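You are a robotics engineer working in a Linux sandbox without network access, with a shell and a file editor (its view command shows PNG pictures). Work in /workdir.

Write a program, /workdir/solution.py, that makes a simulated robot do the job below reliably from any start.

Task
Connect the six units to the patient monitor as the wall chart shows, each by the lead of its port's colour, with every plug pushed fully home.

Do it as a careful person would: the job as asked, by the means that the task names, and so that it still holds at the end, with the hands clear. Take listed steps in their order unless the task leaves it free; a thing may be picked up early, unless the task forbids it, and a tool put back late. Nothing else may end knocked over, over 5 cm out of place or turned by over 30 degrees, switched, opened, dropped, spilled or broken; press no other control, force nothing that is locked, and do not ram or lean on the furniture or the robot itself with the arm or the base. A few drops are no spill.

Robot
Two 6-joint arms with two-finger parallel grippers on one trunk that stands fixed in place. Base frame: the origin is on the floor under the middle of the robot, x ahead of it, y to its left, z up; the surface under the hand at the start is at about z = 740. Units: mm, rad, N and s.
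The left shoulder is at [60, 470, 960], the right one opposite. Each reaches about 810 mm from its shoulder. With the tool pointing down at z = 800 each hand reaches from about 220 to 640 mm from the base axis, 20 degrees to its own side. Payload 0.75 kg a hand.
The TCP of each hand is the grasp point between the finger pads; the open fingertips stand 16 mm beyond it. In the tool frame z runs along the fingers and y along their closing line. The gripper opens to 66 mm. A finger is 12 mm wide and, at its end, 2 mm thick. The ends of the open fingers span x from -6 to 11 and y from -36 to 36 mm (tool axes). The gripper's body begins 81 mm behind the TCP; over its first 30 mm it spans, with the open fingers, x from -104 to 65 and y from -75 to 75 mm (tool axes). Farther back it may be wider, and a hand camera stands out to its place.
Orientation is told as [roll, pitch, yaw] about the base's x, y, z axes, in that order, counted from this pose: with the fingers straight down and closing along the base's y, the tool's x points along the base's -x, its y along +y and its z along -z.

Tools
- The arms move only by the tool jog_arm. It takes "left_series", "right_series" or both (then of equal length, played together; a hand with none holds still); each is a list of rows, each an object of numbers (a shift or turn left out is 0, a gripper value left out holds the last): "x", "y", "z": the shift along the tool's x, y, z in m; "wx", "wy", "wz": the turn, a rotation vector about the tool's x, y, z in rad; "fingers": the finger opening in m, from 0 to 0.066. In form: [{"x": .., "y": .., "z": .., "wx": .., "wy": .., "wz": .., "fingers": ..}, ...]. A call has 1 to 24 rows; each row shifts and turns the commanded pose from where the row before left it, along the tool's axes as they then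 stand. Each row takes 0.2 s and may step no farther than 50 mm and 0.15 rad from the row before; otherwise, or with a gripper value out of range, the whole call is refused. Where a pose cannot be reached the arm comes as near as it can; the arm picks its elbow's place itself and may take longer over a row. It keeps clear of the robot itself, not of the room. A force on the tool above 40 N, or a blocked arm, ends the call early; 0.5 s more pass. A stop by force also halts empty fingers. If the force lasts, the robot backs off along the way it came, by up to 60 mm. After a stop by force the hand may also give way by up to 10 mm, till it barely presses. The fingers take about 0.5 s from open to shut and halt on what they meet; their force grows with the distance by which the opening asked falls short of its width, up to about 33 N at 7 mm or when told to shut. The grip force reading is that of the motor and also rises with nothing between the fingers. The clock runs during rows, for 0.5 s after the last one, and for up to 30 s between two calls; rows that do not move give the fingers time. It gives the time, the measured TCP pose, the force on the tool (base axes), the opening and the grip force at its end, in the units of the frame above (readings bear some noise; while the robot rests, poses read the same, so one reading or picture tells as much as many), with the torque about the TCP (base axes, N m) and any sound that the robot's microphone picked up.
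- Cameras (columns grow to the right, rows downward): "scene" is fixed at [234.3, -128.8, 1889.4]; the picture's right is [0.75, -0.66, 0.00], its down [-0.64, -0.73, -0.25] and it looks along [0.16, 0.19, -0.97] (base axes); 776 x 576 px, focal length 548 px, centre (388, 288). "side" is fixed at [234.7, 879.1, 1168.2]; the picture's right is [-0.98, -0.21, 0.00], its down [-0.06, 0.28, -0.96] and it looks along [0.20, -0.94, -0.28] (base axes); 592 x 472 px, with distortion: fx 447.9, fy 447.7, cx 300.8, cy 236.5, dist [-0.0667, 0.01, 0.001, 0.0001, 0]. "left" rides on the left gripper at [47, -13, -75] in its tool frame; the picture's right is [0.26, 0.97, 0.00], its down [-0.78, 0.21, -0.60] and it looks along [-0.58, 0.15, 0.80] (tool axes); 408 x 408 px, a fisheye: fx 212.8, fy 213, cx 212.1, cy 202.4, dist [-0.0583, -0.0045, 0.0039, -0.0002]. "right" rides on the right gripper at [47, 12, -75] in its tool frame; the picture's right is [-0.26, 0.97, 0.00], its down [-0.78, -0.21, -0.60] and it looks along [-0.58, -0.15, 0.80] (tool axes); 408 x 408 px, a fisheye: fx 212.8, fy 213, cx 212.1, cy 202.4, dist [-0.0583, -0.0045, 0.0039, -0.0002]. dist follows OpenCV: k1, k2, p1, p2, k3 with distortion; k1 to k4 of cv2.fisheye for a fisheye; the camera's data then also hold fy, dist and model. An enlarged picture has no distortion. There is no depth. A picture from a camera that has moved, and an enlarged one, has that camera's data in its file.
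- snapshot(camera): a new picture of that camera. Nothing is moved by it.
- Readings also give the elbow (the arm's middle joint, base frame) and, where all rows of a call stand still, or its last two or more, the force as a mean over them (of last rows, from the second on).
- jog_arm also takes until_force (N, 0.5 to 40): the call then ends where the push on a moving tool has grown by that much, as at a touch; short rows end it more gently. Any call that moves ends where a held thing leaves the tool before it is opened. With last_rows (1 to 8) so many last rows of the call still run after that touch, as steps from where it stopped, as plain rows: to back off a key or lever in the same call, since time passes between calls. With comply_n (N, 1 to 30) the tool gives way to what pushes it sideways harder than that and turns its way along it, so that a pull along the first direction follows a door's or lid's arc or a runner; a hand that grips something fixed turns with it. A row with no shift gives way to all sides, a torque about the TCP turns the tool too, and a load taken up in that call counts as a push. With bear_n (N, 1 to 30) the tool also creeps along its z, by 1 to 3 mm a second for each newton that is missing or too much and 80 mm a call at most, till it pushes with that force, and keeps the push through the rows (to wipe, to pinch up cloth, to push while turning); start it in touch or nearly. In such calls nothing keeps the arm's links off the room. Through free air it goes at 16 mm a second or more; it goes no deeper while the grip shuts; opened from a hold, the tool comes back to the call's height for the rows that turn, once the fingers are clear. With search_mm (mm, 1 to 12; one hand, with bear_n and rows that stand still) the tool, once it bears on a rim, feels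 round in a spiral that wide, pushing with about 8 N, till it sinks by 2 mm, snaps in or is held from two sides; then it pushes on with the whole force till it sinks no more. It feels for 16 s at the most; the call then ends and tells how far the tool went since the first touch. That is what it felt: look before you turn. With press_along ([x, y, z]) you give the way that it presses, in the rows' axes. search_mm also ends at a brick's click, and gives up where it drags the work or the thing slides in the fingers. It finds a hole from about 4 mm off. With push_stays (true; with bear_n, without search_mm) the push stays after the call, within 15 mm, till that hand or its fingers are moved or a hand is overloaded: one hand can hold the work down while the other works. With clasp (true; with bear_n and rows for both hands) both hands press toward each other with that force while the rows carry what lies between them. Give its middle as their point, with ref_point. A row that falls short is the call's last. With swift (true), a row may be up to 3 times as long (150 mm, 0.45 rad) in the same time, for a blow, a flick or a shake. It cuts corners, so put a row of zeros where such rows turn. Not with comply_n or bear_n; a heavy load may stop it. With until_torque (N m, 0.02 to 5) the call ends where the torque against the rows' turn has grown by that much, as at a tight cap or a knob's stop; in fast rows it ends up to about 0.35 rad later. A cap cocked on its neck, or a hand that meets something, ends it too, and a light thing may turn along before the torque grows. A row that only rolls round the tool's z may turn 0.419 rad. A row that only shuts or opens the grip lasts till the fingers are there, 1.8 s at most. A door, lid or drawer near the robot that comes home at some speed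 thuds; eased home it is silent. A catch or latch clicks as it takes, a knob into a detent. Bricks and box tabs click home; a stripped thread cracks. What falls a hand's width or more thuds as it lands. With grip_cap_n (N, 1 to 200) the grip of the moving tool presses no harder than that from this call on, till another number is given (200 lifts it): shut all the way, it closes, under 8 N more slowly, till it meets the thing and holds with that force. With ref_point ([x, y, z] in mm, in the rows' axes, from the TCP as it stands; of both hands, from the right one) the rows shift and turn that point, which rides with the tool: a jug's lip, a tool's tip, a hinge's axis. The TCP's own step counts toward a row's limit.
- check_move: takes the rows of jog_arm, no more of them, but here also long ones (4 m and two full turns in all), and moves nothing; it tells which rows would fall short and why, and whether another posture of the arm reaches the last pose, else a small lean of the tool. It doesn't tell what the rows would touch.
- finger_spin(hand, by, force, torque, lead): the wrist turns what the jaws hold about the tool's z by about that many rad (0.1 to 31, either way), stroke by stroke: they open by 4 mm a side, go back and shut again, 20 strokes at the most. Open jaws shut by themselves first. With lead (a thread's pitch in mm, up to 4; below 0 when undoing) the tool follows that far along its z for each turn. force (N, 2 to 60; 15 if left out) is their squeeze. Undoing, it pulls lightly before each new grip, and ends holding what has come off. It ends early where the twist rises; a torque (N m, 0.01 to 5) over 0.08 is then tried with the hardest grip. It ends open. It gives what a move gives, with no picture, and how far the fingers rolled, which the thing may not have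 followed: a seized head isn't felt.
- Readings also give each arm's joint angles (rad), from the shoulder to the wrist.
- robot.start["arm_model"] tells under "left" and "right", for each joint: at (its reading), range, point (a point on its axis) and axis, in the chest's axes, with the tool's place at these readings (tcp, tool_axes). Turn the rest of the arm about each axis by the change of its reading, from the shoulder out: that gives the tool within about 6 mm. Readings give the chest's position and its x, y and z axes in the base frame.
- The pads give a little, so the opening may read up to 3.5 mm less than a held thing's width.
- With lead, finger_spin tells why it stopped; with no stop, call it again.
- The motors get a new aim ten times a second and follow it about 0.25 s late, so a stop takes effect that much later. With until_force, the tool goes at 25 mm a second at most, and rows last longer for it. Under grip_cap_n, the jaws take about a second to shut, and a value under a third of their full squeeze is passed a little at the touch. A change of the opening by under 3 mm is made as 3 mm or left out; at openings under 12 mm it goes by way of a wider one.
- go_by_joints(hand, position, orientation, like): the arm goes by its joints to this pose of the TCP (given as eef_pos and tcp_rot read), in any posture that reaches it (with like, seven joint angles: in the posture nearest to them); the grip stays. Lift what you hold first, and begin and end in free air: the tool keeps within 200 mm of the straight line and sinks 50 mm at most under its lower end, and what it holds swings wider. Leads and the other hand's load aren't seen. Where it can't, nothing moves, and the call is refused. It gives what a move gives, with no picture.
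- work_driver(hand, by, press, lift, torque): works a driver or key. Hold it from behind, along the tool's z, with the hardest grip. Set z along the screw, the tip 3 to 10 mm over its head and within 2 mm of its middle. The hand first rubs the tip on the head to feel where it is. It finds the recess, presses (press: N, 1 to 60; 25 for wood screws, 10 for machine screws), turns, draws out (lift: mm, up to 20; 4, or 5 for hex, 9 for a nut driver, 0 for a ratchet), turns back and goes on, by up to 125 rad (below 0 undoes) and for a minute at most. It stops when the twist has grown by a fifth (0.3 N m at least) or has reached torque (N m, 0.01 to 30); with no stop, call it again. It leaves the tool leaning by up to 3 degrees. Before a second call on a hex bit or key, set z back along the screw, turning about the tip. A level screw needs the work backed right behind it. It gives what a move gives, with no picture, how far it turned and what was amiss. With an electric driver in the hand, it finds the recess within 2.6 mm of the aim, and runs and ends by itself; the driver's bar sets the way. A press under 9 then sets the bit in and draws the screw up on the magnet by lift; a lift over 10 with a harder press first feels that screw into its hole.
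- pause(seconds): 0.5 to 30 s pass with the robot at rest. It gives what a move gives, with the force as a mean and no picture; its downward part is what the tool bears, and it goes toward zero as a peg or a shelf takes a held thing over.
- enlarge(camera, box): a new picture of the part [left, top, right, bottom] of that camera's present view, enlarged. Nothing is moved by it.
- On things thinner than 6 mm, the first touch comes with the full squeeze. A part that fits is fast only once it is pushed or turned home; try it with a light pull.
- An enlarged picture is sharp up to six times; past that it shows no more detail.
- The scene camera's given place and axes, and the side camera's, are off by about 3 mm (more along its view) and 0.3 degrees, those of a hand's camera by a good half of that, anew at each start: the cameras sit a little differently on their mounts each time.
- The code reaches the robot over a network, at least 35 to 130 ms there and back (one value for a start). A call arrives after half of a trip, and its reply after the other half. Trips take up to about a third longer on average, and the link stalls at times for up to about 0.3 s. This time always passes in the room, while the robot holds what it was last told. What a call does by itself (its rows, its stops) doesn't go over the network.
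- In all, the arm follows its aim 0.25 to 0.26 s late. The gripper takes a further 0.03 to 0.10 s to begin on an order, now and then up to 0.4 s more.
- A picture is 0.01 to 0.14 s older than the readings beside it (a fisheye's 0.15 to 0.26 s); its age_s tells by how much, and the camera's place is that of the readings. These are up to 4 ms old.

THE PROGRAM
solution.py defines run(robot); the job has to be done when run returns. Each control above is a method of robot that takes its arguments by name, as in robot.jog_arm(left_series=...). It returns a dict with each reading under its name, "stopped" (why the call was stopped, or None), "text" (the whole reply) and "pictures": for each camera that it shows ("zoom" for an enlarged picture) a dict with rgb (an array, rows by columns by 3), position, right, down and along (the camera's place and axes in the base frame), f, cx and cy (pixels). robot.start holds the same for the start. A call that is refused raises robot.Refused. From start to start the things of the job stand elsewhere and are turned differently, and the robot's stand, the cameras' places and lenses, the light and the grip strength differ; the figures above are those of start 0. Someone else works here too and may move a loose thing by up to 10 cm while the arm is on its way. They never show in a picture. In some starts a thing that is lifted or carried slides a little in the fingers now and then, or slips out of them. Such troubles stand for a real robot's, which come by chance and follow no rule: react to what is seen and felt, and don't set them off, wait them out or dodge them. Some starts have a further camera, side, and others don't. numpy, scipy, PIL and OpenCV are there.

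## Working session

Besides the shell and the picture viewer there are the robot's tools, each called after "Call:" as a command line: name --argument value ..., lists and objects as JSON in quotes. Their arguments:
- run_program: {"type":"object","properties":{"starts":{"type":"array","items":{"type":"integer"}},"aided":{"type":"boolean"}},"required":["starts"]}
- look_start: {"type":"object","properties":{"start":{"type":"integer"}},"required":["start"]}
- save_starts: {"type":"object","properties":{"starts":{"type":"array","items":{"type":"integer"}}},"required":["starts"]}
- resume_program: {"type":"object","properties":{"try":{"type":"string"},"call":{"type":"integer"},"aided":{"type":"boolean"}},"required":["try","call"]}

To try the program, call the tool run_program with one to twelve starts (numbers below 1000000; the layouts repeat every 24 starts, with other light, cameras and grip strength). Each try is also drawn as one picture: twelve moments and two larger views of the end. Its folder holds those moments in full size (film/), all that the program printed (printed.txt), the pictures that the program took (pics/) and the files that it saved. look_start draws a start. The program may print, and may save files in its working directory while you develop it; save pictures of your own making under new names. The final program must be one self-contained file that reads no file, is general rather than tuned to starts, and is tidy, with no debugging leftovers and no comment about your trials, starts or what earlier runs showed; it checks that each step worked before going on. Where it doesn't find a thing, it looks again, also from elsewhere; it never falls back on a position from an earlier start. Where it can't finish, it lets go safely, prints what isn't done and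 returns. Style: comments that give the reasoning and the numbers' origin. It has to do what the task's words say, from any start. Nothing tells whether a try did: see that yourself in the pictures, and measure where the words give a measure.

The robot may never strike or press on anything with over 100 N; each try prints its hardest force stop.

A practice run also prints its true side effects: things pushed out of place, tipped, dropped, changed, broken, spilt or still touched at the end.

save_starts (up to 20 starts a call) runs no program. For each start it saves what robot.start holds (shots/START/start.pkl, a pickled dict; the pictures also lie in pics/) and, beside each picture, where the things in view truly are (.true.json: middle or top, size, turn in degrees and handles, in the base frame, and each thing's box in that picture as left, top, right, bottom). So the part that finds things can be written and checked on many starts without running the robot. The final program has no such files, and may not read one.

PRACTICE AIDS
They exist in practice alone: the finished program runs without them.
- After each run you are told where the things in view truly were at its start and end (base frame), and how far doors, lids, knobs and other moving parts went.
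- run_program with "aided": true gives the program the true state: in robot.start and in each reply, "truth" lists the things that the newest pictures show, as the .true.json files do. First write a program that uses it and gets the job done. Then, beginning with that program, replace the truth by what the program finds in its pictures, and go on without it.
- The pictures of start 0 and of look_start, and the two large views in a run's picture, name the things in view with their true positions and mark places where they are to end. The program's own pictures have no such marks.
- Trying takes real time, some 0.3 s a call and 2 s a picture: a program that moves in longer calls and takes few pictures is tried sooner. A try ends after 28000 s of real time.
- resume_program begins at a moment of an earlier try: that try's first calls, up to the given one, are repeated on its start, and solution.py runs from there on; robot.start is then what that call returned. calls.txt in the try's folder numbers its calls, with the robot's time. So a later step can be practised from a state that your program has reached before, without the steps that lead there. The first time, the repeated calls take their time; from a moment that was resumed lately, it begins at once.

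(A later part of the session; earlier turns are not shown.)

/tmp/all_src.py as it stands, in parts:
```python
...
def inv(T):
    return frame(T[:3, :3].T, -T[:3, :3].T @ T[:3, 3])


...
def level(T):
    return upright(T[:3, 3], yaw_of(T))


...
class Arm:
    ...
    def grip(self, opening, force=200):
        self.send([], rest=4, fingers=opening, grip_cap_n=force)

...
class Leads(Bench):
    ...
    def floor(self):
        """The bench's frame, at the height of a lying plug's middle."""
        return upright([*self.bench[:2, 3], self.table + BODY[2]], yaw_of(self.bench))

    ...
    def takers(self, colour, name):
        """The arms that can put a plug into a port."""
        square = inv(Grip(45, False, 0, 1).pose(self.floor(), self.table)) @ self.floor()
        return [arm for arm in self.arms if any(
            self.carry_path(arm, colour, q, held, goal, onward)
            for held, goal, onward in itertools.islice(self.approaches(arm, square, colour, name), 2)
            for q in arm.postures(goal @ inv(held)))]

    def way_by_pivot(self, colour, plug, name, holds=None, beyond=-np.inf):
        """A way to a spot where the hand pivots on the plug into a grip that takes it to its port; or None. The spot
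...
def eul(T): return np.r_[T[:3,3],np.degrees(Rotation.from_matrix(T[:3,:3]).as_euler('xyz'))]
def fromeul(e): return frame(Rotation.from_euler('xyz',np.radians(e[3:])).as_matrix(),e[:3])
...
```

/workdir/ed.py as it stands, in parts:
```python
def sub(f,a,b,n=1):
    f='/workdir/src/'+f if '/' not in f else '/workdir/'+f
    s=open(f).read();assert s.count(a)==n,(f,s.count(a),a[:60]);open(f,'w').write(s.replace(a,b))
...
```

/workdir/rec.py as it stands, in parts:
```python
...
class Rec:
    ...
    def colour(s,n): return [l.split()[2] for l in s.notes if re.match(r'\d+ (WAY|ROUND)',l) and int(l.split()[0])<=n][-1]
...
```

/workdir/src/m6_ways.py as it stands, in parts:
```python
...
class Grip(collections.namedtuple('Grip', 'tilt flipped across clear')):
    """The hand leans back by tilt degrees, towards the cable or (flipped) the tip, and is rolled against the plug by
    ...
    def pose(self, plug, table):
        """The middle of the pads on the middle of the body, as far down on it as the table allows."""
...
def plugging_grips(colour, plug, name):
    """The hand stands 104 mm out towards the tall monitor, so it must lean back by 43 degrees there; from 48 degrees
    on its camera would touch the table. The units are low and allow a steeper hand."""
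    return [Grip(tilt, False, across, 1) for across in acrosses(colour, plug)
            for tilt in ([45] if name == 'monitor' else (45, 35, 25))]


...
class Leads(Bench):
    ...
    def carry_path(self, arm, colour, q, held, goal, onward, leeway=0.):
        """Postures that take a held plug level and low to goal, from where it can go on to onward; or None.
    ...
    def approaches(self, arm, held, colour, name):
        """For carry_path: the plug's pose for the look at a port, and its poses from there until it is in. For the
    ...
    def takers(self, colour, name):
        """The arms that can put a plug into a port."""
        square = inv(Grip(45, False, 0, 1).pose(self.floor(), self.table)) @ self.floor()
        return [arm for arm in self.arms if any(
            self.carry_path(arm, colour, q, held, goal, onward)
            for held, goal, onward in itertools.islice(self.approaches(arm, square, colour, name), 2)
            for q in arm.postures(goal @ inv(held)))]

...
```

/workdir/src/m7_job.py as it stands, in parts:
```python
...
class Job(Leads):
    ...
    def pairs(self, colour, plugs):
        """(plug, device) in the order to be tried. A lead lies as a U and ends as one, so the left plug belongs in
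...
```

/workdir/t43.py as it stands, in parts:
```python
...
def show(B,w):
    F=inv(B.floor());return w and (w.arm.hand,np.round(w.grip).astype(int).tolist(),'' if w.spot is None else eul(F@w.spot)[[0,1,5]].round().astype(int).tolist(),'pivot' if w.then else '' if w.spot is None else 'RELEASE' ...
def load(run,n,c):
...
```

```bash
cd /workdir && cat src/m5_scene.py; cat rec.py
```

```text
from m4_room import *

# ---------------------------------------------------------------- the bench
STAND = box(np.eye(4), [-400, -610, 0], [182, 610, 834], 8)  # the slab that carries the arms
OPEN = 66.
UNIT_PLACES = np.r_[-130:140:3.], np.r_[-620:-140:3., 140:620:3.]  # where units are looked for, beside the monitor
MONITOR = [0, -121, -40], [112, 121, 172]  # its corners, from the middle of its ports
DEPTH, HALF_WIDTH = 110., 34.  # of a unit
TOP = {'red': 116, 'blue': 92, 'yellow': 116, 'orange': 88, 'green': 66, 'black': 66}  # over the port, with cuff or button
PARK = np.array([0., -.45, 1.75, 0., 1.5, 0.])               # drawn back, clear of the bench and of the other arm


def label(name):
    return name if name == 'monitor' else name + ' unit'


def sight_pose(arm, eye, target, towards, roll):
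    """The tool pose that puts the camera at eye and the target in the direction towards (tool axes)."""
    line = unit(target - eye)
    level = unit(np.cross([0, 0, 1], line))
    R = turn(roll * line) @ Rotation.align_vectors([line, level], [unit(towards), [0, 1, 0]], [1e4, 1])[0].as_matrix()
    return frame(R, eye - R @ arm.mount[:3, 3])


def cables_before(view, device):
    """The colours that cross the upper part of a unit's face. Black cannot be told from its lettering."""
    P = apply(device, lattice([0], np.r_[-40:41], np.r_[18:61]).reshape(81, -1, 3))
    seen = view.inside(view.project(P)) & ~view.behind_fingers(view.project(P))
    return {colour for colour in HUE if cv2.erode(np.float32(view.cover(P, colour) * seen), np.ones((3, 3))).sum() > 15}


def is_port(view, colour, plate):
    """The side of a plug can pass for a plate; a true one has a plug before it, or shows all its edges and its hole."""
    if view.cover(apply(plate, lattice((-24, -19, -14), (-5, 0, 5), [0])), colour, .75).mean() > .4:
        return True
    filled = view.cover(apply(plate, lattice([0], (-1, 0, 1), (-1, 0, 1))), colour).mean() > .7 and colour != 'black'
    return not filled and Fit(view, plate, spread(1, 1, .5, .003, .003, .02), device_model(colour)).share > .85


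class Bench:
    """What is known of the monitor and the units, and moves that keep clear of them."""

    def __init__(self, robot):
        self.arms = [Arm(robot, hand) for hand in SHOULDER]
        self.calibration = Calibration(self.arms)
        self.devices = self.calibration.devices
        self.rng = np.random.default_rng(1)
        self.colours = []    # of the units, once they have been looked for
        self.busy = None     # the arm that is out over the bench
        self.home = set()    # (colour, device) of the plugs that are in
        self.draped = set()  # the leads whose loops lie on a unit
        self.backed = None   # the monitor's pose once it stands against the rail

    @property
    def table(self):
        return self.calibration.table

    @property
    def bench(self):
        """The frame along which rail and wall run."""
        return self.devices['monitor'] if self.backed is None else self.backed

    def port(self, colour, name):
        return along(self.devices[name], 0, ROW[colour] if name == 'monitor' else 0)

    def seats(self, colour=None):
        """Poses of the plugs that are in."""
        return [along(self.port(*key), -BODY[0]) for key in sorted(self.home) if colour in (None, key[0])]

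    def obstacles(self, margin):
        boxes = [STAND, box(np.eye(4), [-100, -900, 0], [1200, 900, self.table - 4], margin)]
        if 'monitor' not in self.devices:
            return boxes + [box(np.eye(4), [440, -900, 0], [1200, 900, 960], margin)]
        boxes += [box(self.devices['monitor'], *MONITOR, margin), box(self.bench, [130, -900, -40], [400, 900, 900], 0)]
        boxes += [box(T, [-30, -9, -7], BODY, min(margin, 12)) for T in self.seats()]
        if self.colours:
            return boxes + [box(self.devices[c], [0, -35, -40], [112, 35, TOP[c]], margin) for c in self.colours]
        return boxes + [box(self.bench, [-50, -700, -40], [200, 700, 112], margin)]

    def hidden(self, view, P):
        """Whether a device stands between the camera and the points."""
        covered = np.zeros(P.shape[:-1], bool)
        for name, T in self.devices.items():
            centre, half = ([57, 0, 65], [55, 120, 105]) if name == 'monitor' else ([57, 0, 10], [55, 34, 50])
            covered |= crosses_box(apply(inv(T), view.eye), apply(inv(T), P), centre, half) < 1
        return covered

    def behind_seats(self, view, P):
        covered = np.zeros(P.shape[:-1], bool)
        for T in self.seats():
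            covered |= crosses_box(apply(inv(T), view.eye), apply(inv(T), P), [0, 0, 0], BODY + 2) < 1
        return covered

    def free(self, arm, margin, ends=(), opening=None, held=None, leeway=0.):
        """A test of postures. The margin shrinks towards the ends of a move, which may lie close to things; a move
        that begins in touch with something may go no deeper."""
        boxes, opening, tcps = self.obstacles(margin), opening or arm.opening, [links(arm.hand, q)[3] for q in ends]
        if ends:
            leeway = max(leeway, 1 - clearance(arm, ends[0], boxes, opening, held, 0)[0])

        def test(qs):
            share = np.min([np.ones(len(qs))] + [norm(links(arm.hand, qs)[3] - tcp) / 150 for tcp in tcps], 0)
            return arm.within(qs, .03) & (clearance(arm, qs, boxes, opening, held, share) > -leeway)
        return test

    def travel(self, arm, q, margin=25, opening=None):
        self.use(arm)
        for margin in (margin, margin / 3):
            route = plan(arm.q, q, self.free(arm, margin, [arm.q, q], min(arm.opening, opening or OPEN)), self.rng)
            if route:
                return arm.swing(route, rest=3, fingers=opening)
        raise Trouble(f'no free way for the {arm.hand} arm')

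    def use(self, arm):
        """One arm at a time is out over the bench."""
        if self.busy not in (None, arm):
            self.travel(self.busy, PARK)
        self.busy = arm

    def arms_for(self, point):
        """The arm on the point's side first; near the middle, the one that is out already."""
        return sorted(self.arms, key=lambda arm: -arm.side * point[1] - 200 * (arm is self.busy))

    def viewpoints(self, arm, target, low, high, count, margin, roll=.3):
        """Postures from which the camera, somewhere in the box low to high, sees the target past the fingers."""
        options = []
        for _ in range(count):
            towards = np.array([5, 0, 16]) - arm.mount[:3, 3] + self.rng.uniform([0, -12, 0], [18, 12, 0])
            T = sight_pose(arm, self.rng.uniform(low, high), target, towards, self.rng.uniform(-roll, roll))
            options += [q for q in arm.postures(T) if abs(q[4]) > .25]
        options = np.reshape(options, (-1, 6))
        return options[self.free(arm, margin, opening=OPEN)(options)] if len(options) else options

    def calibrate(self, arm, wanted=7):
        """Sights the monitor from the postures that tell most about the arm's errors."""
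        count = 0
        for aside in np.resize([0, 110, -110, 200, -200], 2 * wanted):
            if count < 2:
                target = apply(self.devices['monitor'], [0, 0, 50]) if self.devices else np.array([520., aside, 820])
                options = self.viewpoints(arm, target, [170, -120, 960], [260, 120, 1060], 20, 70)
                q = min(options, key=lambda q: norm(q - arm.q) - 3 * np.sign(q[4]))
            else:
                monitor = self.devices['monitor']
                target = apply(monitor, [0, 0, 55])
                options = self.viewpoints(arm, target, target + [-330, -230, 30], target + [-170, 230, 220], 80, 50, 1.)
                precision = np.linalg.inv(spread(.7, .7, .7, .003, .003, .003))
                q = max(options, key=lambda q: np.linalg.slogdet(
                    np.eye(6) + precision @ self.calibration.doubt('monitor', arm, q))[1] - .1 * norm(q - arm.q))
            self.travel(arm, q, 45)
            view = arm.view(target, 170 if count == 0 else 135)
            guess = find_row(view, self.table + PORT_HEIGHT)
            if guess is None:
                note('no row')  # DEV
                continue
            view.balance(apply(guess, lattice([0], np.r_[-100:101:4], np.r_[18:42:4])), 1 / (count + 1))
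            fit = Fit(view, guess, spread(8, 4, 4, .07, .07, .07), device_model('monitor'))
            note(arm.hand, q, fit.hits, '%.2f' % fit.share, eul(fit.pose))  # DEV
            if fit.share > .7 and fit.hits > 200:
                self.calibration.add('monitor', fit)
                note('     ', np.degrees(arm.offsets), eul(self.devices['monitor']), self.table)  # DEV
                count += 1
                if count == wanted:
                    return
        if count < 4:
            raise Trouble('the monitor was not found')

    def face(self, target, low, high):
        """Turns a camera on a target, by the nearest free posture that has it in a box relative to the target. What
        lies close before a shoulder can only be seen more steeply."""
        for nearer, count, arm in itertools.product((1, .7, .4), (30, 200), self.arms_for(target)):
            options = self.viewpoints(arm, target, *target + np.multiply([low, high], [nearer, 1, 1]), count, 30)
            if len(options):
                self.travel(arm, min(options, key=lambda q: norm(q - arm.q) - 3 * np.sign(q[4])), opening=OPEN)
                return arm
        raise Trouble('the cameras find no place to look from')

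    def find_units(self, side):
        """Looks along one side of the monitor, further views following only while a unit is missing. A shadow can pass
        for the black plate, so that has to show in a second, nearer view too."""
        def fit_plate(view, colour, guess):
            fit = Fit(view, guess, spread(3, 3, 1, .004, .004, .2), device_model(colour))
            note(colour, fit.hits, '%.2f' % fit.share, eul(inv(monitor) @ fit.pose))  # DEV
            return fit if fit.share > .7 and fit.hits > 55 else None

        monitor = self.devices['monitor']
        for y, x in ((240, -250), (370, -250), (170, -170), (300, -170), (450, -220), (540, -250), (280, -300)):
            if sum((T[1, 3] - monitor[1, 3]) * side > 100 for T in self.devices.values()) == 3:
                return
            target = apply(monitor, [-15, side * y, 0])
            view = self.face(target, [x - 30, -60, 150], [x + 30, 60, 200]).view(target, 125)
            for colour in sorted(set(COLOURS) - set(self.devices), reverse=True):
                guess = find_plate(view, monitor, colour, *UNIT_PLACES, self.port(colour, 'monitor'))
                if guess is None or any(abs((T - guess)[:3, 3] @ monitor[:3, 1]) < 50 for T in self.devices.values()):
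                    continue
                fit = fit_plate(view, colour, guess)
                if fit and colour == 'black':
                    target = apply(monitor, np.minimum(apply(inv(monitor), guess[:3, 3]), [0, np.inf, 0]))
                    arm = self.face(target, [-200, -40, 110], [-150, 40, 200])
                    fit = fit_plate(arm.view(guess[:3, 3], 70), colour, fit.pose)
                if fit:
                    self.calibration.add(colour, fit)
                    self.draped |= cables_before(view, fit.pose)

    def guesses(self, view, colour, name, reach):
        """Rough poses of a device within reach of where it was. A lead can swing a unit round, and its plug then shows
        best which way it faces."""
        def near_other(view, P):
            return norm((P - other[:3, 3])[..., :2]) < 40

        port, guesses = self.port(colour, name), []
        other = self.devices.get(colour, np.eye(4)) if name == 'monitor' else self.port(colour, 'monitor')
        for yaw in (0, .6, -.6, 1.1, -1.1) if reach > 60 and name != 'monitor' else [0]:
            found = find_plate(view, port @ upright([0, 0, 0], yaw), colour, np.r_[-reach:reach:3.], np.r_[-reach:reach:1.5], other)
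            guesses += [] if found is None else [found @ inv(port) @ self.devices[name]]
        if name == 'monitor':
            row = find_row(view, self.table + PORT_HEIGHT)
            turned = [nudge(T, np.r_[yaw * ROW[colour], 0, 0, 0, 0, yaw]) for T in guesses for yaw in (.2, -.2, .4, -.4)]
            return [self.devices[name]] + guesses + [row] * (row is not None) + turned * (reach > 60)
        if (colour, name) in self.home:
            for hint in find_shapes(view, PLUG_SHAPE, colour, port[:3, 3], reach + 40, near_other)[:2]:
                plug = fit_loose(view, colour, hint, near_other).pose
                if abs((plug - port)[2, 3]) < 10:
                    guesses.append(along(upright(view.on_level(view.project(plug[:3, 3]), port[2, 3]), yaw_of(plug)), BODY[0]))
        return guesses

    def sight(self, view, colour, name, reach, hidden):
        """Whether the view shows a device within reach of where it was; if so, the device is placed anew."""
        before, yaws = self.devices[name], (.01, .06, .2) if name == 'monitor' else (.08, .3)
        for guess, yaw in itertools.product(self.guesses(view, colour, name, reach), yaws):
            self.devices[name] = guess  # with the plugs that hide part of it
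            fit = Fit(view, guess, spread(4, 2.5, 1, .003, .003, yaw), device_model(name), hidden)
            note('port', name, fit.hits, '%.2f' % fit.share, eul(inv(before) @ fit.pose))  # DEV
            if fit.hits > 40 and fit.share > .62 and ((name, name) not in self.home or is_port(view, colour, fit.pose)):
                self.devices[name] = level(fit.pose)
                return True
        self.devices[name] = before
        return False

    def find_device(self, colour, name, aside=0):
        """Looks for a device where it was, then more widely and from elsewhere."""
        target = self.port(colour, name)[:3, 3]
        for reach, back, side in ((45, 150, aside), (120, 230, 0), (150, 220, 120), (150, 220, -120)):
            view = self.face(target, [-back - 40, side - 35, 150], [-back, side + 35, 200]).view(target, reach + 20)
            if self.sight(view, colour, name, reach, self.behind_seats):
                return view
        raise Trouble(f'the {colour} port of the {label(name)} was not found')

    def skew(self, name):
        return wrap(yaw_of(self.devices[name]) - yaw_of(self.bench))

    def slack(self, name):
        """How far a device stands before the rail; all are equally deep. A unit may bear on it by one corner."""
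        corners = lattice([DEPTH], np.array([-1, 1]) * (MONITOR[1][1] if name == 'monitor' else HALF_WIDTH), [0])
        gaps = DEPTH - apply(inv(self.bench) @ self.devices[name], corners)[:, 0]
        return gaps.max() if name == 'monitor' else gaps.min()

    def fingertips_before(self, line, opening):
        """Brings a hand's fingertips before a device's face, ready to push along a line."""
        options = []
        for (rank, arm), tilt in itertools.product(enumerate(self.arms_for(line[:3, 3])), np.radians([45, 55, 35])):
            nose = frame((turn([0, -tilt, 0]) @ DOWN).T, [0, 0, 15.5])  # between the fingertips' front corners
            for q in arm.postures(along(line, -30) @ inv(nose)):
                path = arm.follow(q, [along(line, -8) @ inv(nose)])
                if path and self.free(arm, 3, opening=opening)(np.array(path)).all():
                    cost = norm(q - arm.q) + 25 * max(0, .4 - abs(q[4])) + 8 * abs(tilt - np.pi / 4) + 4 * rank
                    options.append((cost + 20 * (not arm.follow(q, [along(line, 45) @ inv(nose)])), arm, nose, q))
        if not options:
            raise Trouble('a device that stands off the rail cannot be reached')
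        _, arm, nose, q = min(options, key=lambda option: option[0])
        self.travel(arm, q, opening=opening)
        push = Push(arm, nose, line)
        push.line_up((16, 9, 2))
        return push

    def back_up_monitor(self):
        """Slides the monitor against the rail: pushed at an outer port it turns away at 14 N, and a plug takes up to
        25. Its ends are pushed by turns; each push brings the other end forward by a third as much."""
        ahead = np.median([yaw_of(T) for T in self.devices.values()])
        side = 1 if yaw_of(self.devices['monitor']) > ahead else -1
        for count in range(7):
            line = along(self.devices['monitor'], 0, 72 * side, 20)  # above the plugs
            push, force = self.fingertips_before(line, 18), 11
            while force < 21 and norm(push.arm.force) < 30 and push.tip[0] < 35:
                made = push.step(2, force)
                force += 3 if made < 1.5 else -1.5 * (made > 5)  # at speed it would strike the rail
            made = max(0, push.tip[0])
            note('backed monitor', push.tip.round(1))  # DEV
            push.withdraw(40)
            if made > 2:  # it turns about a point some 135 mm from the push
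                self.devices['monitor'] = along(line @ upright([made, 0, 0], -side * made / 135), 0, -72 * side, -20)
                self.find_device('blue', 'monitor')
            if count and made < 6:
                return
            side = -side

    def back_up(self, colour):
        """Slides a unit straight back until the rail holds it: it gives way to 2 N."""
        height = 13 * ((colour, colour) in self.home)  # just above its plug
        push = self.fingertips_before(raised(self.devices[colour], height), 30)
        while push.tip[0] < 130 and (push.step(8, 3) > 3 or push.step(2.5, 7) > 1.2):
            pass
        self.devices[colour] = along(push.line, max(0, push.tip[0] - 1), 0, -height)
        note('backed', colour, push.tip, 'slack %.0f' % self.slack(colour))  # DEV
        push.withdraw(40)

    def settle(self, colour, name):
        """Finds a device anew, and backs it up if a lead has drawn it off the rail."""
        self.find_device(colour, name)
        if name == 'monitor' and self.slack(name) > 15:
            self.back_up_monitor()
        elif name != 'monitor' and self.slack(name) > (25 if (colour, name) in self.home else 8):
            self.back_up(name)
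"""offline access to a run: Rec(run).view(call) / .state(call) with the classes of src/"""
import sys,pickle,glob,re,copy,cv2,numpy as np
from mont import mont
src=''.join(re.sub(r'^from (\w+) import \*\n+','',open(f).read(),flags=re.M)+'\n' for f in sorted(glob.glob('/workdir/src/m*.py'))+['/workdir/exp/log.py'])
open('/tmp/all_src.py','w').write(src);exec(compile(src,'/tmp/all_src.py','exec'))
def note(*a): pass
class U(pickle.Unpickler):
    def persistent_load(s,p): return globals().get(p,Trouble)
class Rec:
    def __init__(s,run):
        s.dir=f'/workdir/runs/{run}';s.log=pickle.load(open(s.dir+'/log.pkl','rb'))
        m=re.search(r'restored (\S+)/state_(\d+)',open(s.dir+'/printed.txt').read());s.base=int(m.group(2)) if m else 0
        s.states={int(f.split('_')[-1][:-4]):f for f in glob.glob(s.dir+'/state_*.pkl')}
        if m: s.states.setdefault(s.base,f'/workdir/runs/{m.group(1)}/state_{s.base}.pkl')
        s.notes=[l.rstrip('\n') for l in open(s.dir+'/notes.txt')]
    def calls(s,pattern): return [int(l.split()[0]) for l in s.notes if re.search(pattern,l)]
    def state(s,n): return U(open(s.states[max([k for k in s.states if k<=n] or [min(s.states)])],'rb')).load()
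    def colour(s,n): return [l.split()[2] for l in s.notes if re.match(r'\d+ (WAY|ROUND)',l) and int(l.split()[0])<=n][-1]
    def at(s,n):
        B=s.state(n);r=[r for _,_,r in s.log[:n-s.base+1] if 'left_eef_pos' in r][-1]
        for a in B.arms: a.read(r)
        return B
    def picture(s,n):
        p=dict(list(s.log[n-s.base][2]['pictures'].values())[0])
        if p['rgb'] is None:
            fs=sorted(glob.glob(s.dir+'/pics/*.png'),key=lambda f:int(f.split('/')[-1].split('_')[0]))
            after=sum(len(r.get('pictures',{})) for _,_,r in s.log[n-s.base:]);p['rgb']=cv2.imread(fs[-after])[:,:,::-1]
        if p['rgb'].ndim<3: p['rgb']=cv2.imdecode(p['rgb'],1)
        return p
    def view(s,n,B=None):
        B=B or s.at(n);return View(s.picture(n),B.arms[s.log[n-s.base][1]['camera']=='right'])
def draw(view,fit=None,text='',w=408,gamma=.7,P=None):
    im=(255*np.clip(view.rgb[:,:,::-1]/220,0,1)**gamma).astype(np.uint8);k=w/im.shape[1];im=cv2.resize(im,None,fx=k,fy=k,interpolation=cv2.INTER_CUBIC)
    dot=lambda p,c:cv2.circle(im,tuple(np.clip((np.array(p)+.5)*k*8-4,-9999,99999).astype(int).tolist()),int(8*max(1,k*.7)),c,-1,cv2.LINE_AA,3)
    if fit is not None and hasattr(fit,'debug'):
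        Q,edges,normals,good,seen=fit.debug
        for p,e,n,g,s in zip(view.project(apply(fit.pose,Q)),edges,normals,good,seen):
            dot(p,(255,128,0) if not s else (0,255,0) if g and abs((p-e)@n)<1.5 else (255,0,255))
    for p in [] if P is None else view.project(P): dot(p,(255,255,0))
    im=im[::-1,::-1].copy();cv2.putText(im,text,(4,16),0,.5,(0,0,0),3);cv2.putText(im,text,(4,16),0,.5,(0,255,255),1);return im
```

```bash
cd /workdir && cat > t51.py <<'EOF'
from t43 import *
R,B=load('042_start110',644,'green');c='green';F=inv(B.floor())
print({k:eul(F@T)[[0,1,5]].round().tolist() for k,T in B.devices.items()},B.strayed)
B.devices[c]=level(B.devices[c]@fromeul(np.array([3.26,-4.81,1.95,-0.01,0.07,3.16])))
plug=B.loose[c][0];print(B.pairs(c,[plug])[0][1])
for b in (440,400,360):
    print(b,show(B,B.way_by_pivot(c,plug,'green',beyond=b)))
EOF
OMP_NUM_THREADS=1 python3 t51.py; diff src_042/m7_job.py src/m7_job.py | grep -n "hooked\|strayed"; grep -n "hooked" src_042/*.py
```

```text
{'monitor': [2.0, 0.0, -1.0], 'green': [-5.0, -288.0, -5.0], 'orange': [-1.0, -177.0, -1.0], 'black': [-2.0, -391.0, -1.0], 'yellow': [2.0, 179.0, -1.0], 'red': [-1.0, 377.0, 9.0], 'blue': [-1.0, 268.0, 6.0]} {'orange': np.False_, 'yellow': np.True_, 'blue': np.False_, 'red': np.False_, 'black': np.False_}
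green
440 None
400 None
360 None
src_042/m7_job.py:426:        # A long lead that has strayed was dragged by its loop, and may still be hooked round another. Taking one plug
src_042/m7_job.py:428:        hooked = self.strayed[colour] and colour not in SHORT and not self.seats(colour)
src_042/m7_job.py:433:                way = (hooked and not on_side(colour, plug) and self.way_by_pivot(colour, plug, name, beyond=440)
```

```bash
cd /workdir && cat >> t51.py <<'EOF'
print([a.hand for a in B.takers(c,c)])
EOF
OMP_NUM_THREADS=1 python3 t51.py | tail -1; cat src/m3_arm.py
```

```text
[]
from m2_vision import *

# ---------------------------------------------------------------- driving an arm
# The joints are springs with friction. Fitted to command minus reading over many postures: the sag for each
# N m of weight, and the play that friction adds either way (a fixed part, and one for each N m), all in rad.
SAG = np.array([0, 2.2, 2., 12, 5, 0]) / 1e3
PLAY = np.array([2., 3.5, 4.5, 3, 3.5, 3.7]) / 1e3
PLAY_PER_TORQUE = np.array([0, 1.25, 1.2, 0, 0, 0]) / 1e3


class Trouble(Exception):
    """A step did not work; the job goes on by another way."""


class Arm:
    """One arm. q and pose are true values: the readings plus the joints' zero errors (offsets)."""
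    gains = np.ones(3)  # of its camera's red, green and blue
    snapped = False     # whether a plug was heard to snap in since the last push began

    def __init__(self, robot, hand):
        self.robot, self.hand, self.side = robot, hand, np.sign(SHOULDER[hand][1])
        self.offsets = np.zeros(6)
        self.read(robot.start)
        self.given_mount = self.mount = inv(self.pose) @ camera_pose(robot.start['pictures'][hand])
        self.lens = robot.start['pictures'][hand]
        self.aim = self.readings.copy()  # the command, as joint readings
        self.slack = np.zeros(6)         # where each joint stands within its play
        self.held = None                 # the pose of a held plug in the tool frame

    @property
    def q(self):
        return self.readings + self.offsets

    @property
    def pose(self):
        return forward(self.hand, self.q)

    def read(self, reply):
        """The pose reading is finer than the joint readings, which only settle the wrist's posture."""
        h = self.hand
        pose = frame(Rotation.from_euler('xyz', reply[h + '_tcp_rot']).as_matrix() @ DOWN, reply[h + '_eef_pos'])
        q = np.array(reply[h + '_joint angles'])[[0, 1, 3, 4, 5, 6]] * SENSE[h]
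        scale = np.array([1, 1, 1, 300, 300, 300])
        J = jacobian(h, q) * scale[:, None]
        self.readings = q + np.linalg.solve(J.T @ J + 900 * np.eye(6), J.T @ (scale * offset(forward(h, q), pose)))
        self.opening = reply[h + '_grip_width']
        self.force = np.array(reply.get(h + '_mean force', reply[h + '_ft_force']), float)
        self.reply = reply

    def give(self, q):
        torque = weight_torque(self.hand, q)
        return -SAG * torque, .9 * (PLAY + PLAY_PER_TORQUE * np.abs(torque))

    def send(self, aims, rest=1, fingers=None, **options):
        """Runs through joint commands as rows, then rests. Fingers close on the way, but open only at its end."""
        aims = list(aims) + [aims[-1] if len(aims) else self.aim] * rest
        while aims:
            # A call that ends with a straight wrist lets its two roll joints wander, so none is cut there.
            count = len(aims) if len(aims) <= 24 else max(range(16, 25), key=lambda n: min(abs(aims[n - 1][4]), .3))
            rows = []
            for aim in aims[:count]:
                step = offset(forward(self.hand, self.aim), forward(self.hand, aim)) / [1e3, 1e3, 1e3, 1, 1, 1]
                rows.append(dict(zip(('x', 'y', 'z', 'wx', 'wy', 'wz'), step.round(7).tolist())))
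                play = self.give(aim)[1]
                self.slack, self.aim = np.clip(self.slack + aim - self.aim, -play, play), aim
            if fingers is not None:
                for row in rows[0 if fingers < self.opening else max(0, len(aims) - rest):]:
                    row['fingers'] = fingers / 1e3
            self.move(self.robot.jog_arm, **{self.hand + '_series': rows}, **options)
            aims = aims[count:]

    def steps(self, aims, stride):
        """The joint path through aims, cut into rows of at most stride mm and 0.13 rad."""
        path = [self.aim]
        for aim in aims:
            start = path[-1]
            for n in itertools.count(int(np.abs(aim - start).max() / .2) + 1):
                qs = np.linspace(start, aim, n + 1)
                R, tcp = links(self.hand, qs)[2:]
                if norm(np.diff(tcp, axis=0)).max() < stride and norm(np.diff(R, axis=0)).max() < .1:
                    break
            path += list(qs[1:])
        return path[1:]

    def swing(self, route, stride=44, **options):
        """Goes through free air by straight stretches in joint space."""
        aims, last = [], self.q
        for q in route:
            sag, play = self.give(q)
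            aims.append(q - self.offsets + sag + play * np.clip((q - last) / .02, -1, 1))
            last = q
        self.send(self.steps(aims, stride), **options)

    def follow(self, q, poses):
        """Postures along straight lines from the posture q through the poses; None where the arm cannot follow."""
        path = [q]
        for T in poses:
            start = forward(self.hand, path[-1])
            d = offset(start, T)
            n = int(max(norm(d[:3]) / 15, norm(d[3:]) / .08)) + 1
            for i in range(n):
                path.append(nearest(self.hand, nudge(start, d * (i + 1) / n), path[-1]))
                if path[-1] is None or not self.within(path[-1], .03):
                    return None
        return path[1:]

    def aims_to(self, T):
        """Commands that go straight to T. They keep the present lead over the arm, and take up the play of each
        joint that has to turn back, so that the tool does not drift sideways while that joint sticks."""
        aims, last, slack, path = [], self.q, self.slack, self.follow(self.q, [T])
        if path is None:
            raise Trouble(f'the {self.hand} arm cannot follow a line')
        lead = self.aim - self.q - self.give(self.q)[0] - slack
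        for q in path:
            sag, play = self.give(q)
            slack = slack + (play * np.sign(q - last) - slack) * ramp(np.abs(q - last), .0008, .002)
            aims.append(q + lead + sag + slack)
            last = q
        return aims

    def glide(self, T, stride=16, **options):
        self.send(self.steps(self.aims_to(T), stride), **options)

    def creep(self, T):
        """A short move to T. Rows scatter by a millimetre or two; an absolute command hardly does."""
        self.command(self.aims_to(T)[-1])

    def grip(self, opening, force=200):
        self.send([], rest=4, fingers=opening, grip_cap_n=force)

    def command(self, aim):
        """Sets the joints' command outright, after which it is known exactly."""
        T, play = forward(self.hand, aim), self.give(aim)[1]
        angles = Rotation.from_matrix(T[:3, :3] @ DOWN).as_euler('xyz')
        self.slack, self.aim = np.clip(self.slack + aim - self.aim, -play, play), aim
        self.move(self.robot.go_by_joints, hand=self.hand, position=T[:3, 3].tolist(), orientation=angles.tolist(),
                  like=np.insert(aim * SENSE[self.hand], 2, 0).tolist())

    def relax(self):
        """Takes the command back to where the arm is, so that it stops pushing and will not spring forward."""
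        self.command(self.readings + self.give(self.q)[0])
        self.slack = np.zeros(6)

    def move(self, control, **arguments):
        try:
            self.read(control(**arguments))
        except self.robot.Refused as refusal:
            raise Trouble(f'a move of the {self.hand} arm was refused: {refusal}') from None
        self.snapped |= 'heard: snap' in self.reply['text']
        short = any('out of reach' in key for key in self.reply)
        if self.reply['stopped'] or short or np.abs(self.aim - self.readings).max() > .6:
            self.aim = self.readings.copy()
            raise Trouble(f'the {self.hand} arm was stopped: {self.reply["stopped"] or "out of reach"}')

    def within(self, q, margin=.1):
        """The shoulder's range limits the reach at table height, so it is used almost to its end."""
        readings, margins = q - self.offsets, margin * np.array([1, .4, 1, 1, 1, 1])
        return ((readings > LOW + margins) & (readings < HIGH - margins)).all(-1)

    def postures(self, T):
        options = (wrap(q - self.offsets) + self.offsets for q in postures(self.hand, T))
        return [q for q in options if self.within(q)]

    def view(self, point=None, radius=40):
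        """The whole fisheye picture, or an enlarged one of radius mm round a point."""
        if point is None:
            return View(self.robot.snapshot(camera=self.hand)['pictures'][self.hand], self)
        # The enlargement is a flat picture that takes in all of the box, so the box is found from its corners.
        lens = View(self.lens, self)
        middle = apply(inv(lens.pose), point)
        reach = radius * norm(middle) / middle[2]
        corners = middle + reach * np.array([[-1, -1, 0], [-1, 1, 0], [1, -1, 0], [1, 1, 0]])
        corners = lens.project(apply(lens.pose, corners))
        width = int(lens.size.min())
        half = int(np.clip(np.abs(corners - corners.mean(0)).mean(), width / 12, width / 4))
        u, v = np.clip(corners.mean(0), half + width / 9, width * 8 / 9 - half).astype(int).tolist()
        reply = self.robot.enlarge(camera=self.hand, box=[u - half, v - half, u + half, v + half])
        return View(reply['pictures']['zoom'], self)


class Push:
    """A straight push: takes a frame of the tool (its nose) along the x axis of the frame line."""
    SOFTNESS = np.array([14., 3, 4, 14, 6, 14]) / 1e3  # rad that each joint gives to a N m
    WAIST_LEAD = .095                                  # at 0.12 rad the robot takes the arm for blocked

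    def __init__(self, arm, nose, line):
        self.arm, self.nose, self.line = arm, nose, line
        self.lead, arm.snapped = arm.aim - arm.q, False

    @property
    def point(self):
        return (self.arm.pose @ self.nose)[:3, 3]

    @property
    def tip(self):
        return apply(inv(self.line), self.point)

    def pose(self, depth):
        return along(self.line, depth) @ inv(self.nose)

    def posture(self, depth):
        q = nearest(self.arm.hand, self.pose(depth), self.arm.q)
        if q is None:
            raise Trouble(f'the {self.arm.hand} arm cannot reach so far')
        return q

    def line_up(self, gaps):
        """In even steps forward the joints' friction stays the same, and the lead that it takes can be learnt."""
        self.arm.glide(self.pose(-gaps[0]))
        self.arm.creep(self.pose(-gaps[1]))
        self.lead = self.arm.aim - self.arm.q
        for gap in gaps[2:]:
            self.arm.command(self.posture(-gap) + self.lead)
            self.lead += .5 * (self.arm.aim - self.arm.q - self.lead)
            note('   gap', gap, self.tip.round(1))  # DEV

    def step(self, length, force, slant=0., down=0.):
        """Goes on by length, pressing with force, slant times as much to the left and down N; gives the way made.

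        The waist is twenty times softer than the arm is along its reach, so a command straight ahead would press
        away from the shoulder. Each joint is therefore led by what it gives under the force. What the waist may
        not take of it is made up along the reach.
        """
        depth, point = self.tip[0], self.point
        points, axes, _, _ = links(self.arm.hand, self.arm.q)
        give = self.SOFTNESS[:, None] * np.cross(axes, point - points) * force / 1e3
        outward = (point - points[0]) * [1, 1, 0]
        straight = give @ level(self.line)[:3, :3] @ [1, slant, 0]
        reaching = give @ outward / (outward @ self.line[:3, 0])
        share = self.WAIST_LEAD / max(abs(straight[0]), self.WAIST_LEAD)
        lead = self.lead + share * straight + (1 - share) * reaching - give[:, 2] * down / force
        self.arm.command(self.posture(depth + length) + lead)
        note('   push', length, force, eul(inv(self.line) @ self.arm.pose @ self.nose).round(1), (self.arm.force @ self.line[:3, :3]).round(), '%.2f' % share, self.arm.opening, *extra(self.arm.reply))  # DEV
        return self.tip[0] - depth

    def strongest(self, slant):
        """The most force that the waist can take if the push may slant by so much."""
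        ahead, aside, _ = np.abs((self.point - SHOULDER[self.arm.hand]) @ level(self.line)[:3, :3])
        return 1e3 * self.WAIST_LEAD / self.SOFTNESS[0] / max(1, aside - slant * ahead)

    def withdraw(self, length):
        self.arm.relax()
        self.arm.glide(self.pose(self.tip[0] - length))
```

```bash
cd /workdir && python3 - <<'EOF'
from ed import *
sub('m6_ways.py','''        square = inv(Grip(45, False, 0, 1).pose(self.floor(), self.table)) @ self.floor()
        return [arm for arm in self.arms if any(
            self.carry_path(arm, colour, q, held, goal, onward)
            for held, goal, onward in itertools.islice(self.approaches(arm, square, colour, name), 2)
''','''        plug = self.floor()
        squares = [inv(grip.pose(plug, self.table)) @ plug for grip in plugging_grips(colour, plug, name)]
        return [arm for arm in self.arms if any(
            self.carry_path(arm, colour, q, held, goal, onward) for square in squares
            for held, goal, onward in itertools.islice(self.approaches(arm, square, colour, name), 2)
''')
EOF
OMP_NUM_THREADS=1 python3 t51.py; cat src/m1_geom.py | head -40
```

```text
{'monitor': [2.0, 0.0, -1.0], 'green': [-5.0, -288.0, -5.0], 'orange': [-1.0, -177.0, -1.0], 'black': [-2.0, -391.0, -1.0], 'yellow': [2.0, 179.0, -1.0], 'red': [-1.0, 377.0, 9.0], 'blue': [-1.0, 268.0, 6.0]} {'orange': np.False_, 'yellow': np.True_, 'blue': np.False_, 'red': np.False_, 'black': np.False_}
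green
440 ('right', [20, 0, 0, 6], [-119, -460, -88], 'pivot')
400 ('right', [20, 0, 0, 6], [-119, -430, -88], 'pivot')
360 ('right', [20, 0, 0, 6], [-149, -370, -88], 'pivot')
['right']
import collections
import itertools

import cv2
import numpy as np
from scipy.spatial import ConvexHull
from scipy.spatial.transform import Rotation

# ---------------------------------------------------------------- the things
# Sizes are in mm, measured in calibrated pictures. A device's frame lies on its face at the middle of its
# port (of the row of ports, for the monitor), x into the device, z up. A plug's frame lies in the middle of
# its body, x towards the tip.
TABLE = 740.
PORT_HEIGHT = 40.
PLATE = (30., 26.)                  # the coloured plate round each port
ROW = {'yellow': 90., 'red': 54., 'blue': 18., 'green': -18., 'black': -54., 'orange': -90.}  # plates on the monitor
COLOURS = tuple(ROW)
BODY = np.array([14., 9., 7.])      # half sizes of a plug's body
RELIEF = 12.                        # the cone between body and cable
TIP = {'yellow': 30., 'red': 9., 'blue': 9., 'green': 13., 'black': 9.5, 'orange': 30.}
SHORT = ('yellow', 'orange')           # these leads are 300 mm long, the others 500
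ROUND = ('yellow', 'black', 'orange')  # these tips go in at any roll


# ---------------------------------------------------------------- poses
def frame(R=np.eye(3), t=(0, 0, 0)):
    T = np.eye(4)
    T[:3, :3], T[:3, 3] = R, t
    return T


def turn(v):
    return cv2.Rodrigues(np.array(v, float))[0]


def turn_of(R):
    return Rotation.from_matrix(R).as_rotvec()


def inv(T):
```

```bash
cd /workdir && python3 - <<'EOF'
from ed import *
sub('m1_geom.py','''import collections
import itertools
''','''"""Connects six units to a patient monitor, each by the lead of its port's colour.

Only the hand cameras are used. Each arm first learns its joints' zero errors from looks at the monitor. The monitor
and the units slide more easily than a plug goes in, so they are eased back against the rail behind them. Then, plug by
plug: find it, grasp it, see how it sits in the fingers, sight its port and push until it snaps. At the end every plug is
looked at once more.
"""
import collections
import itertools
''')
EOF
python3 build.py common e11 && rm -rf src_043 && cp -r src src_043
```

```text
2441 lines
```

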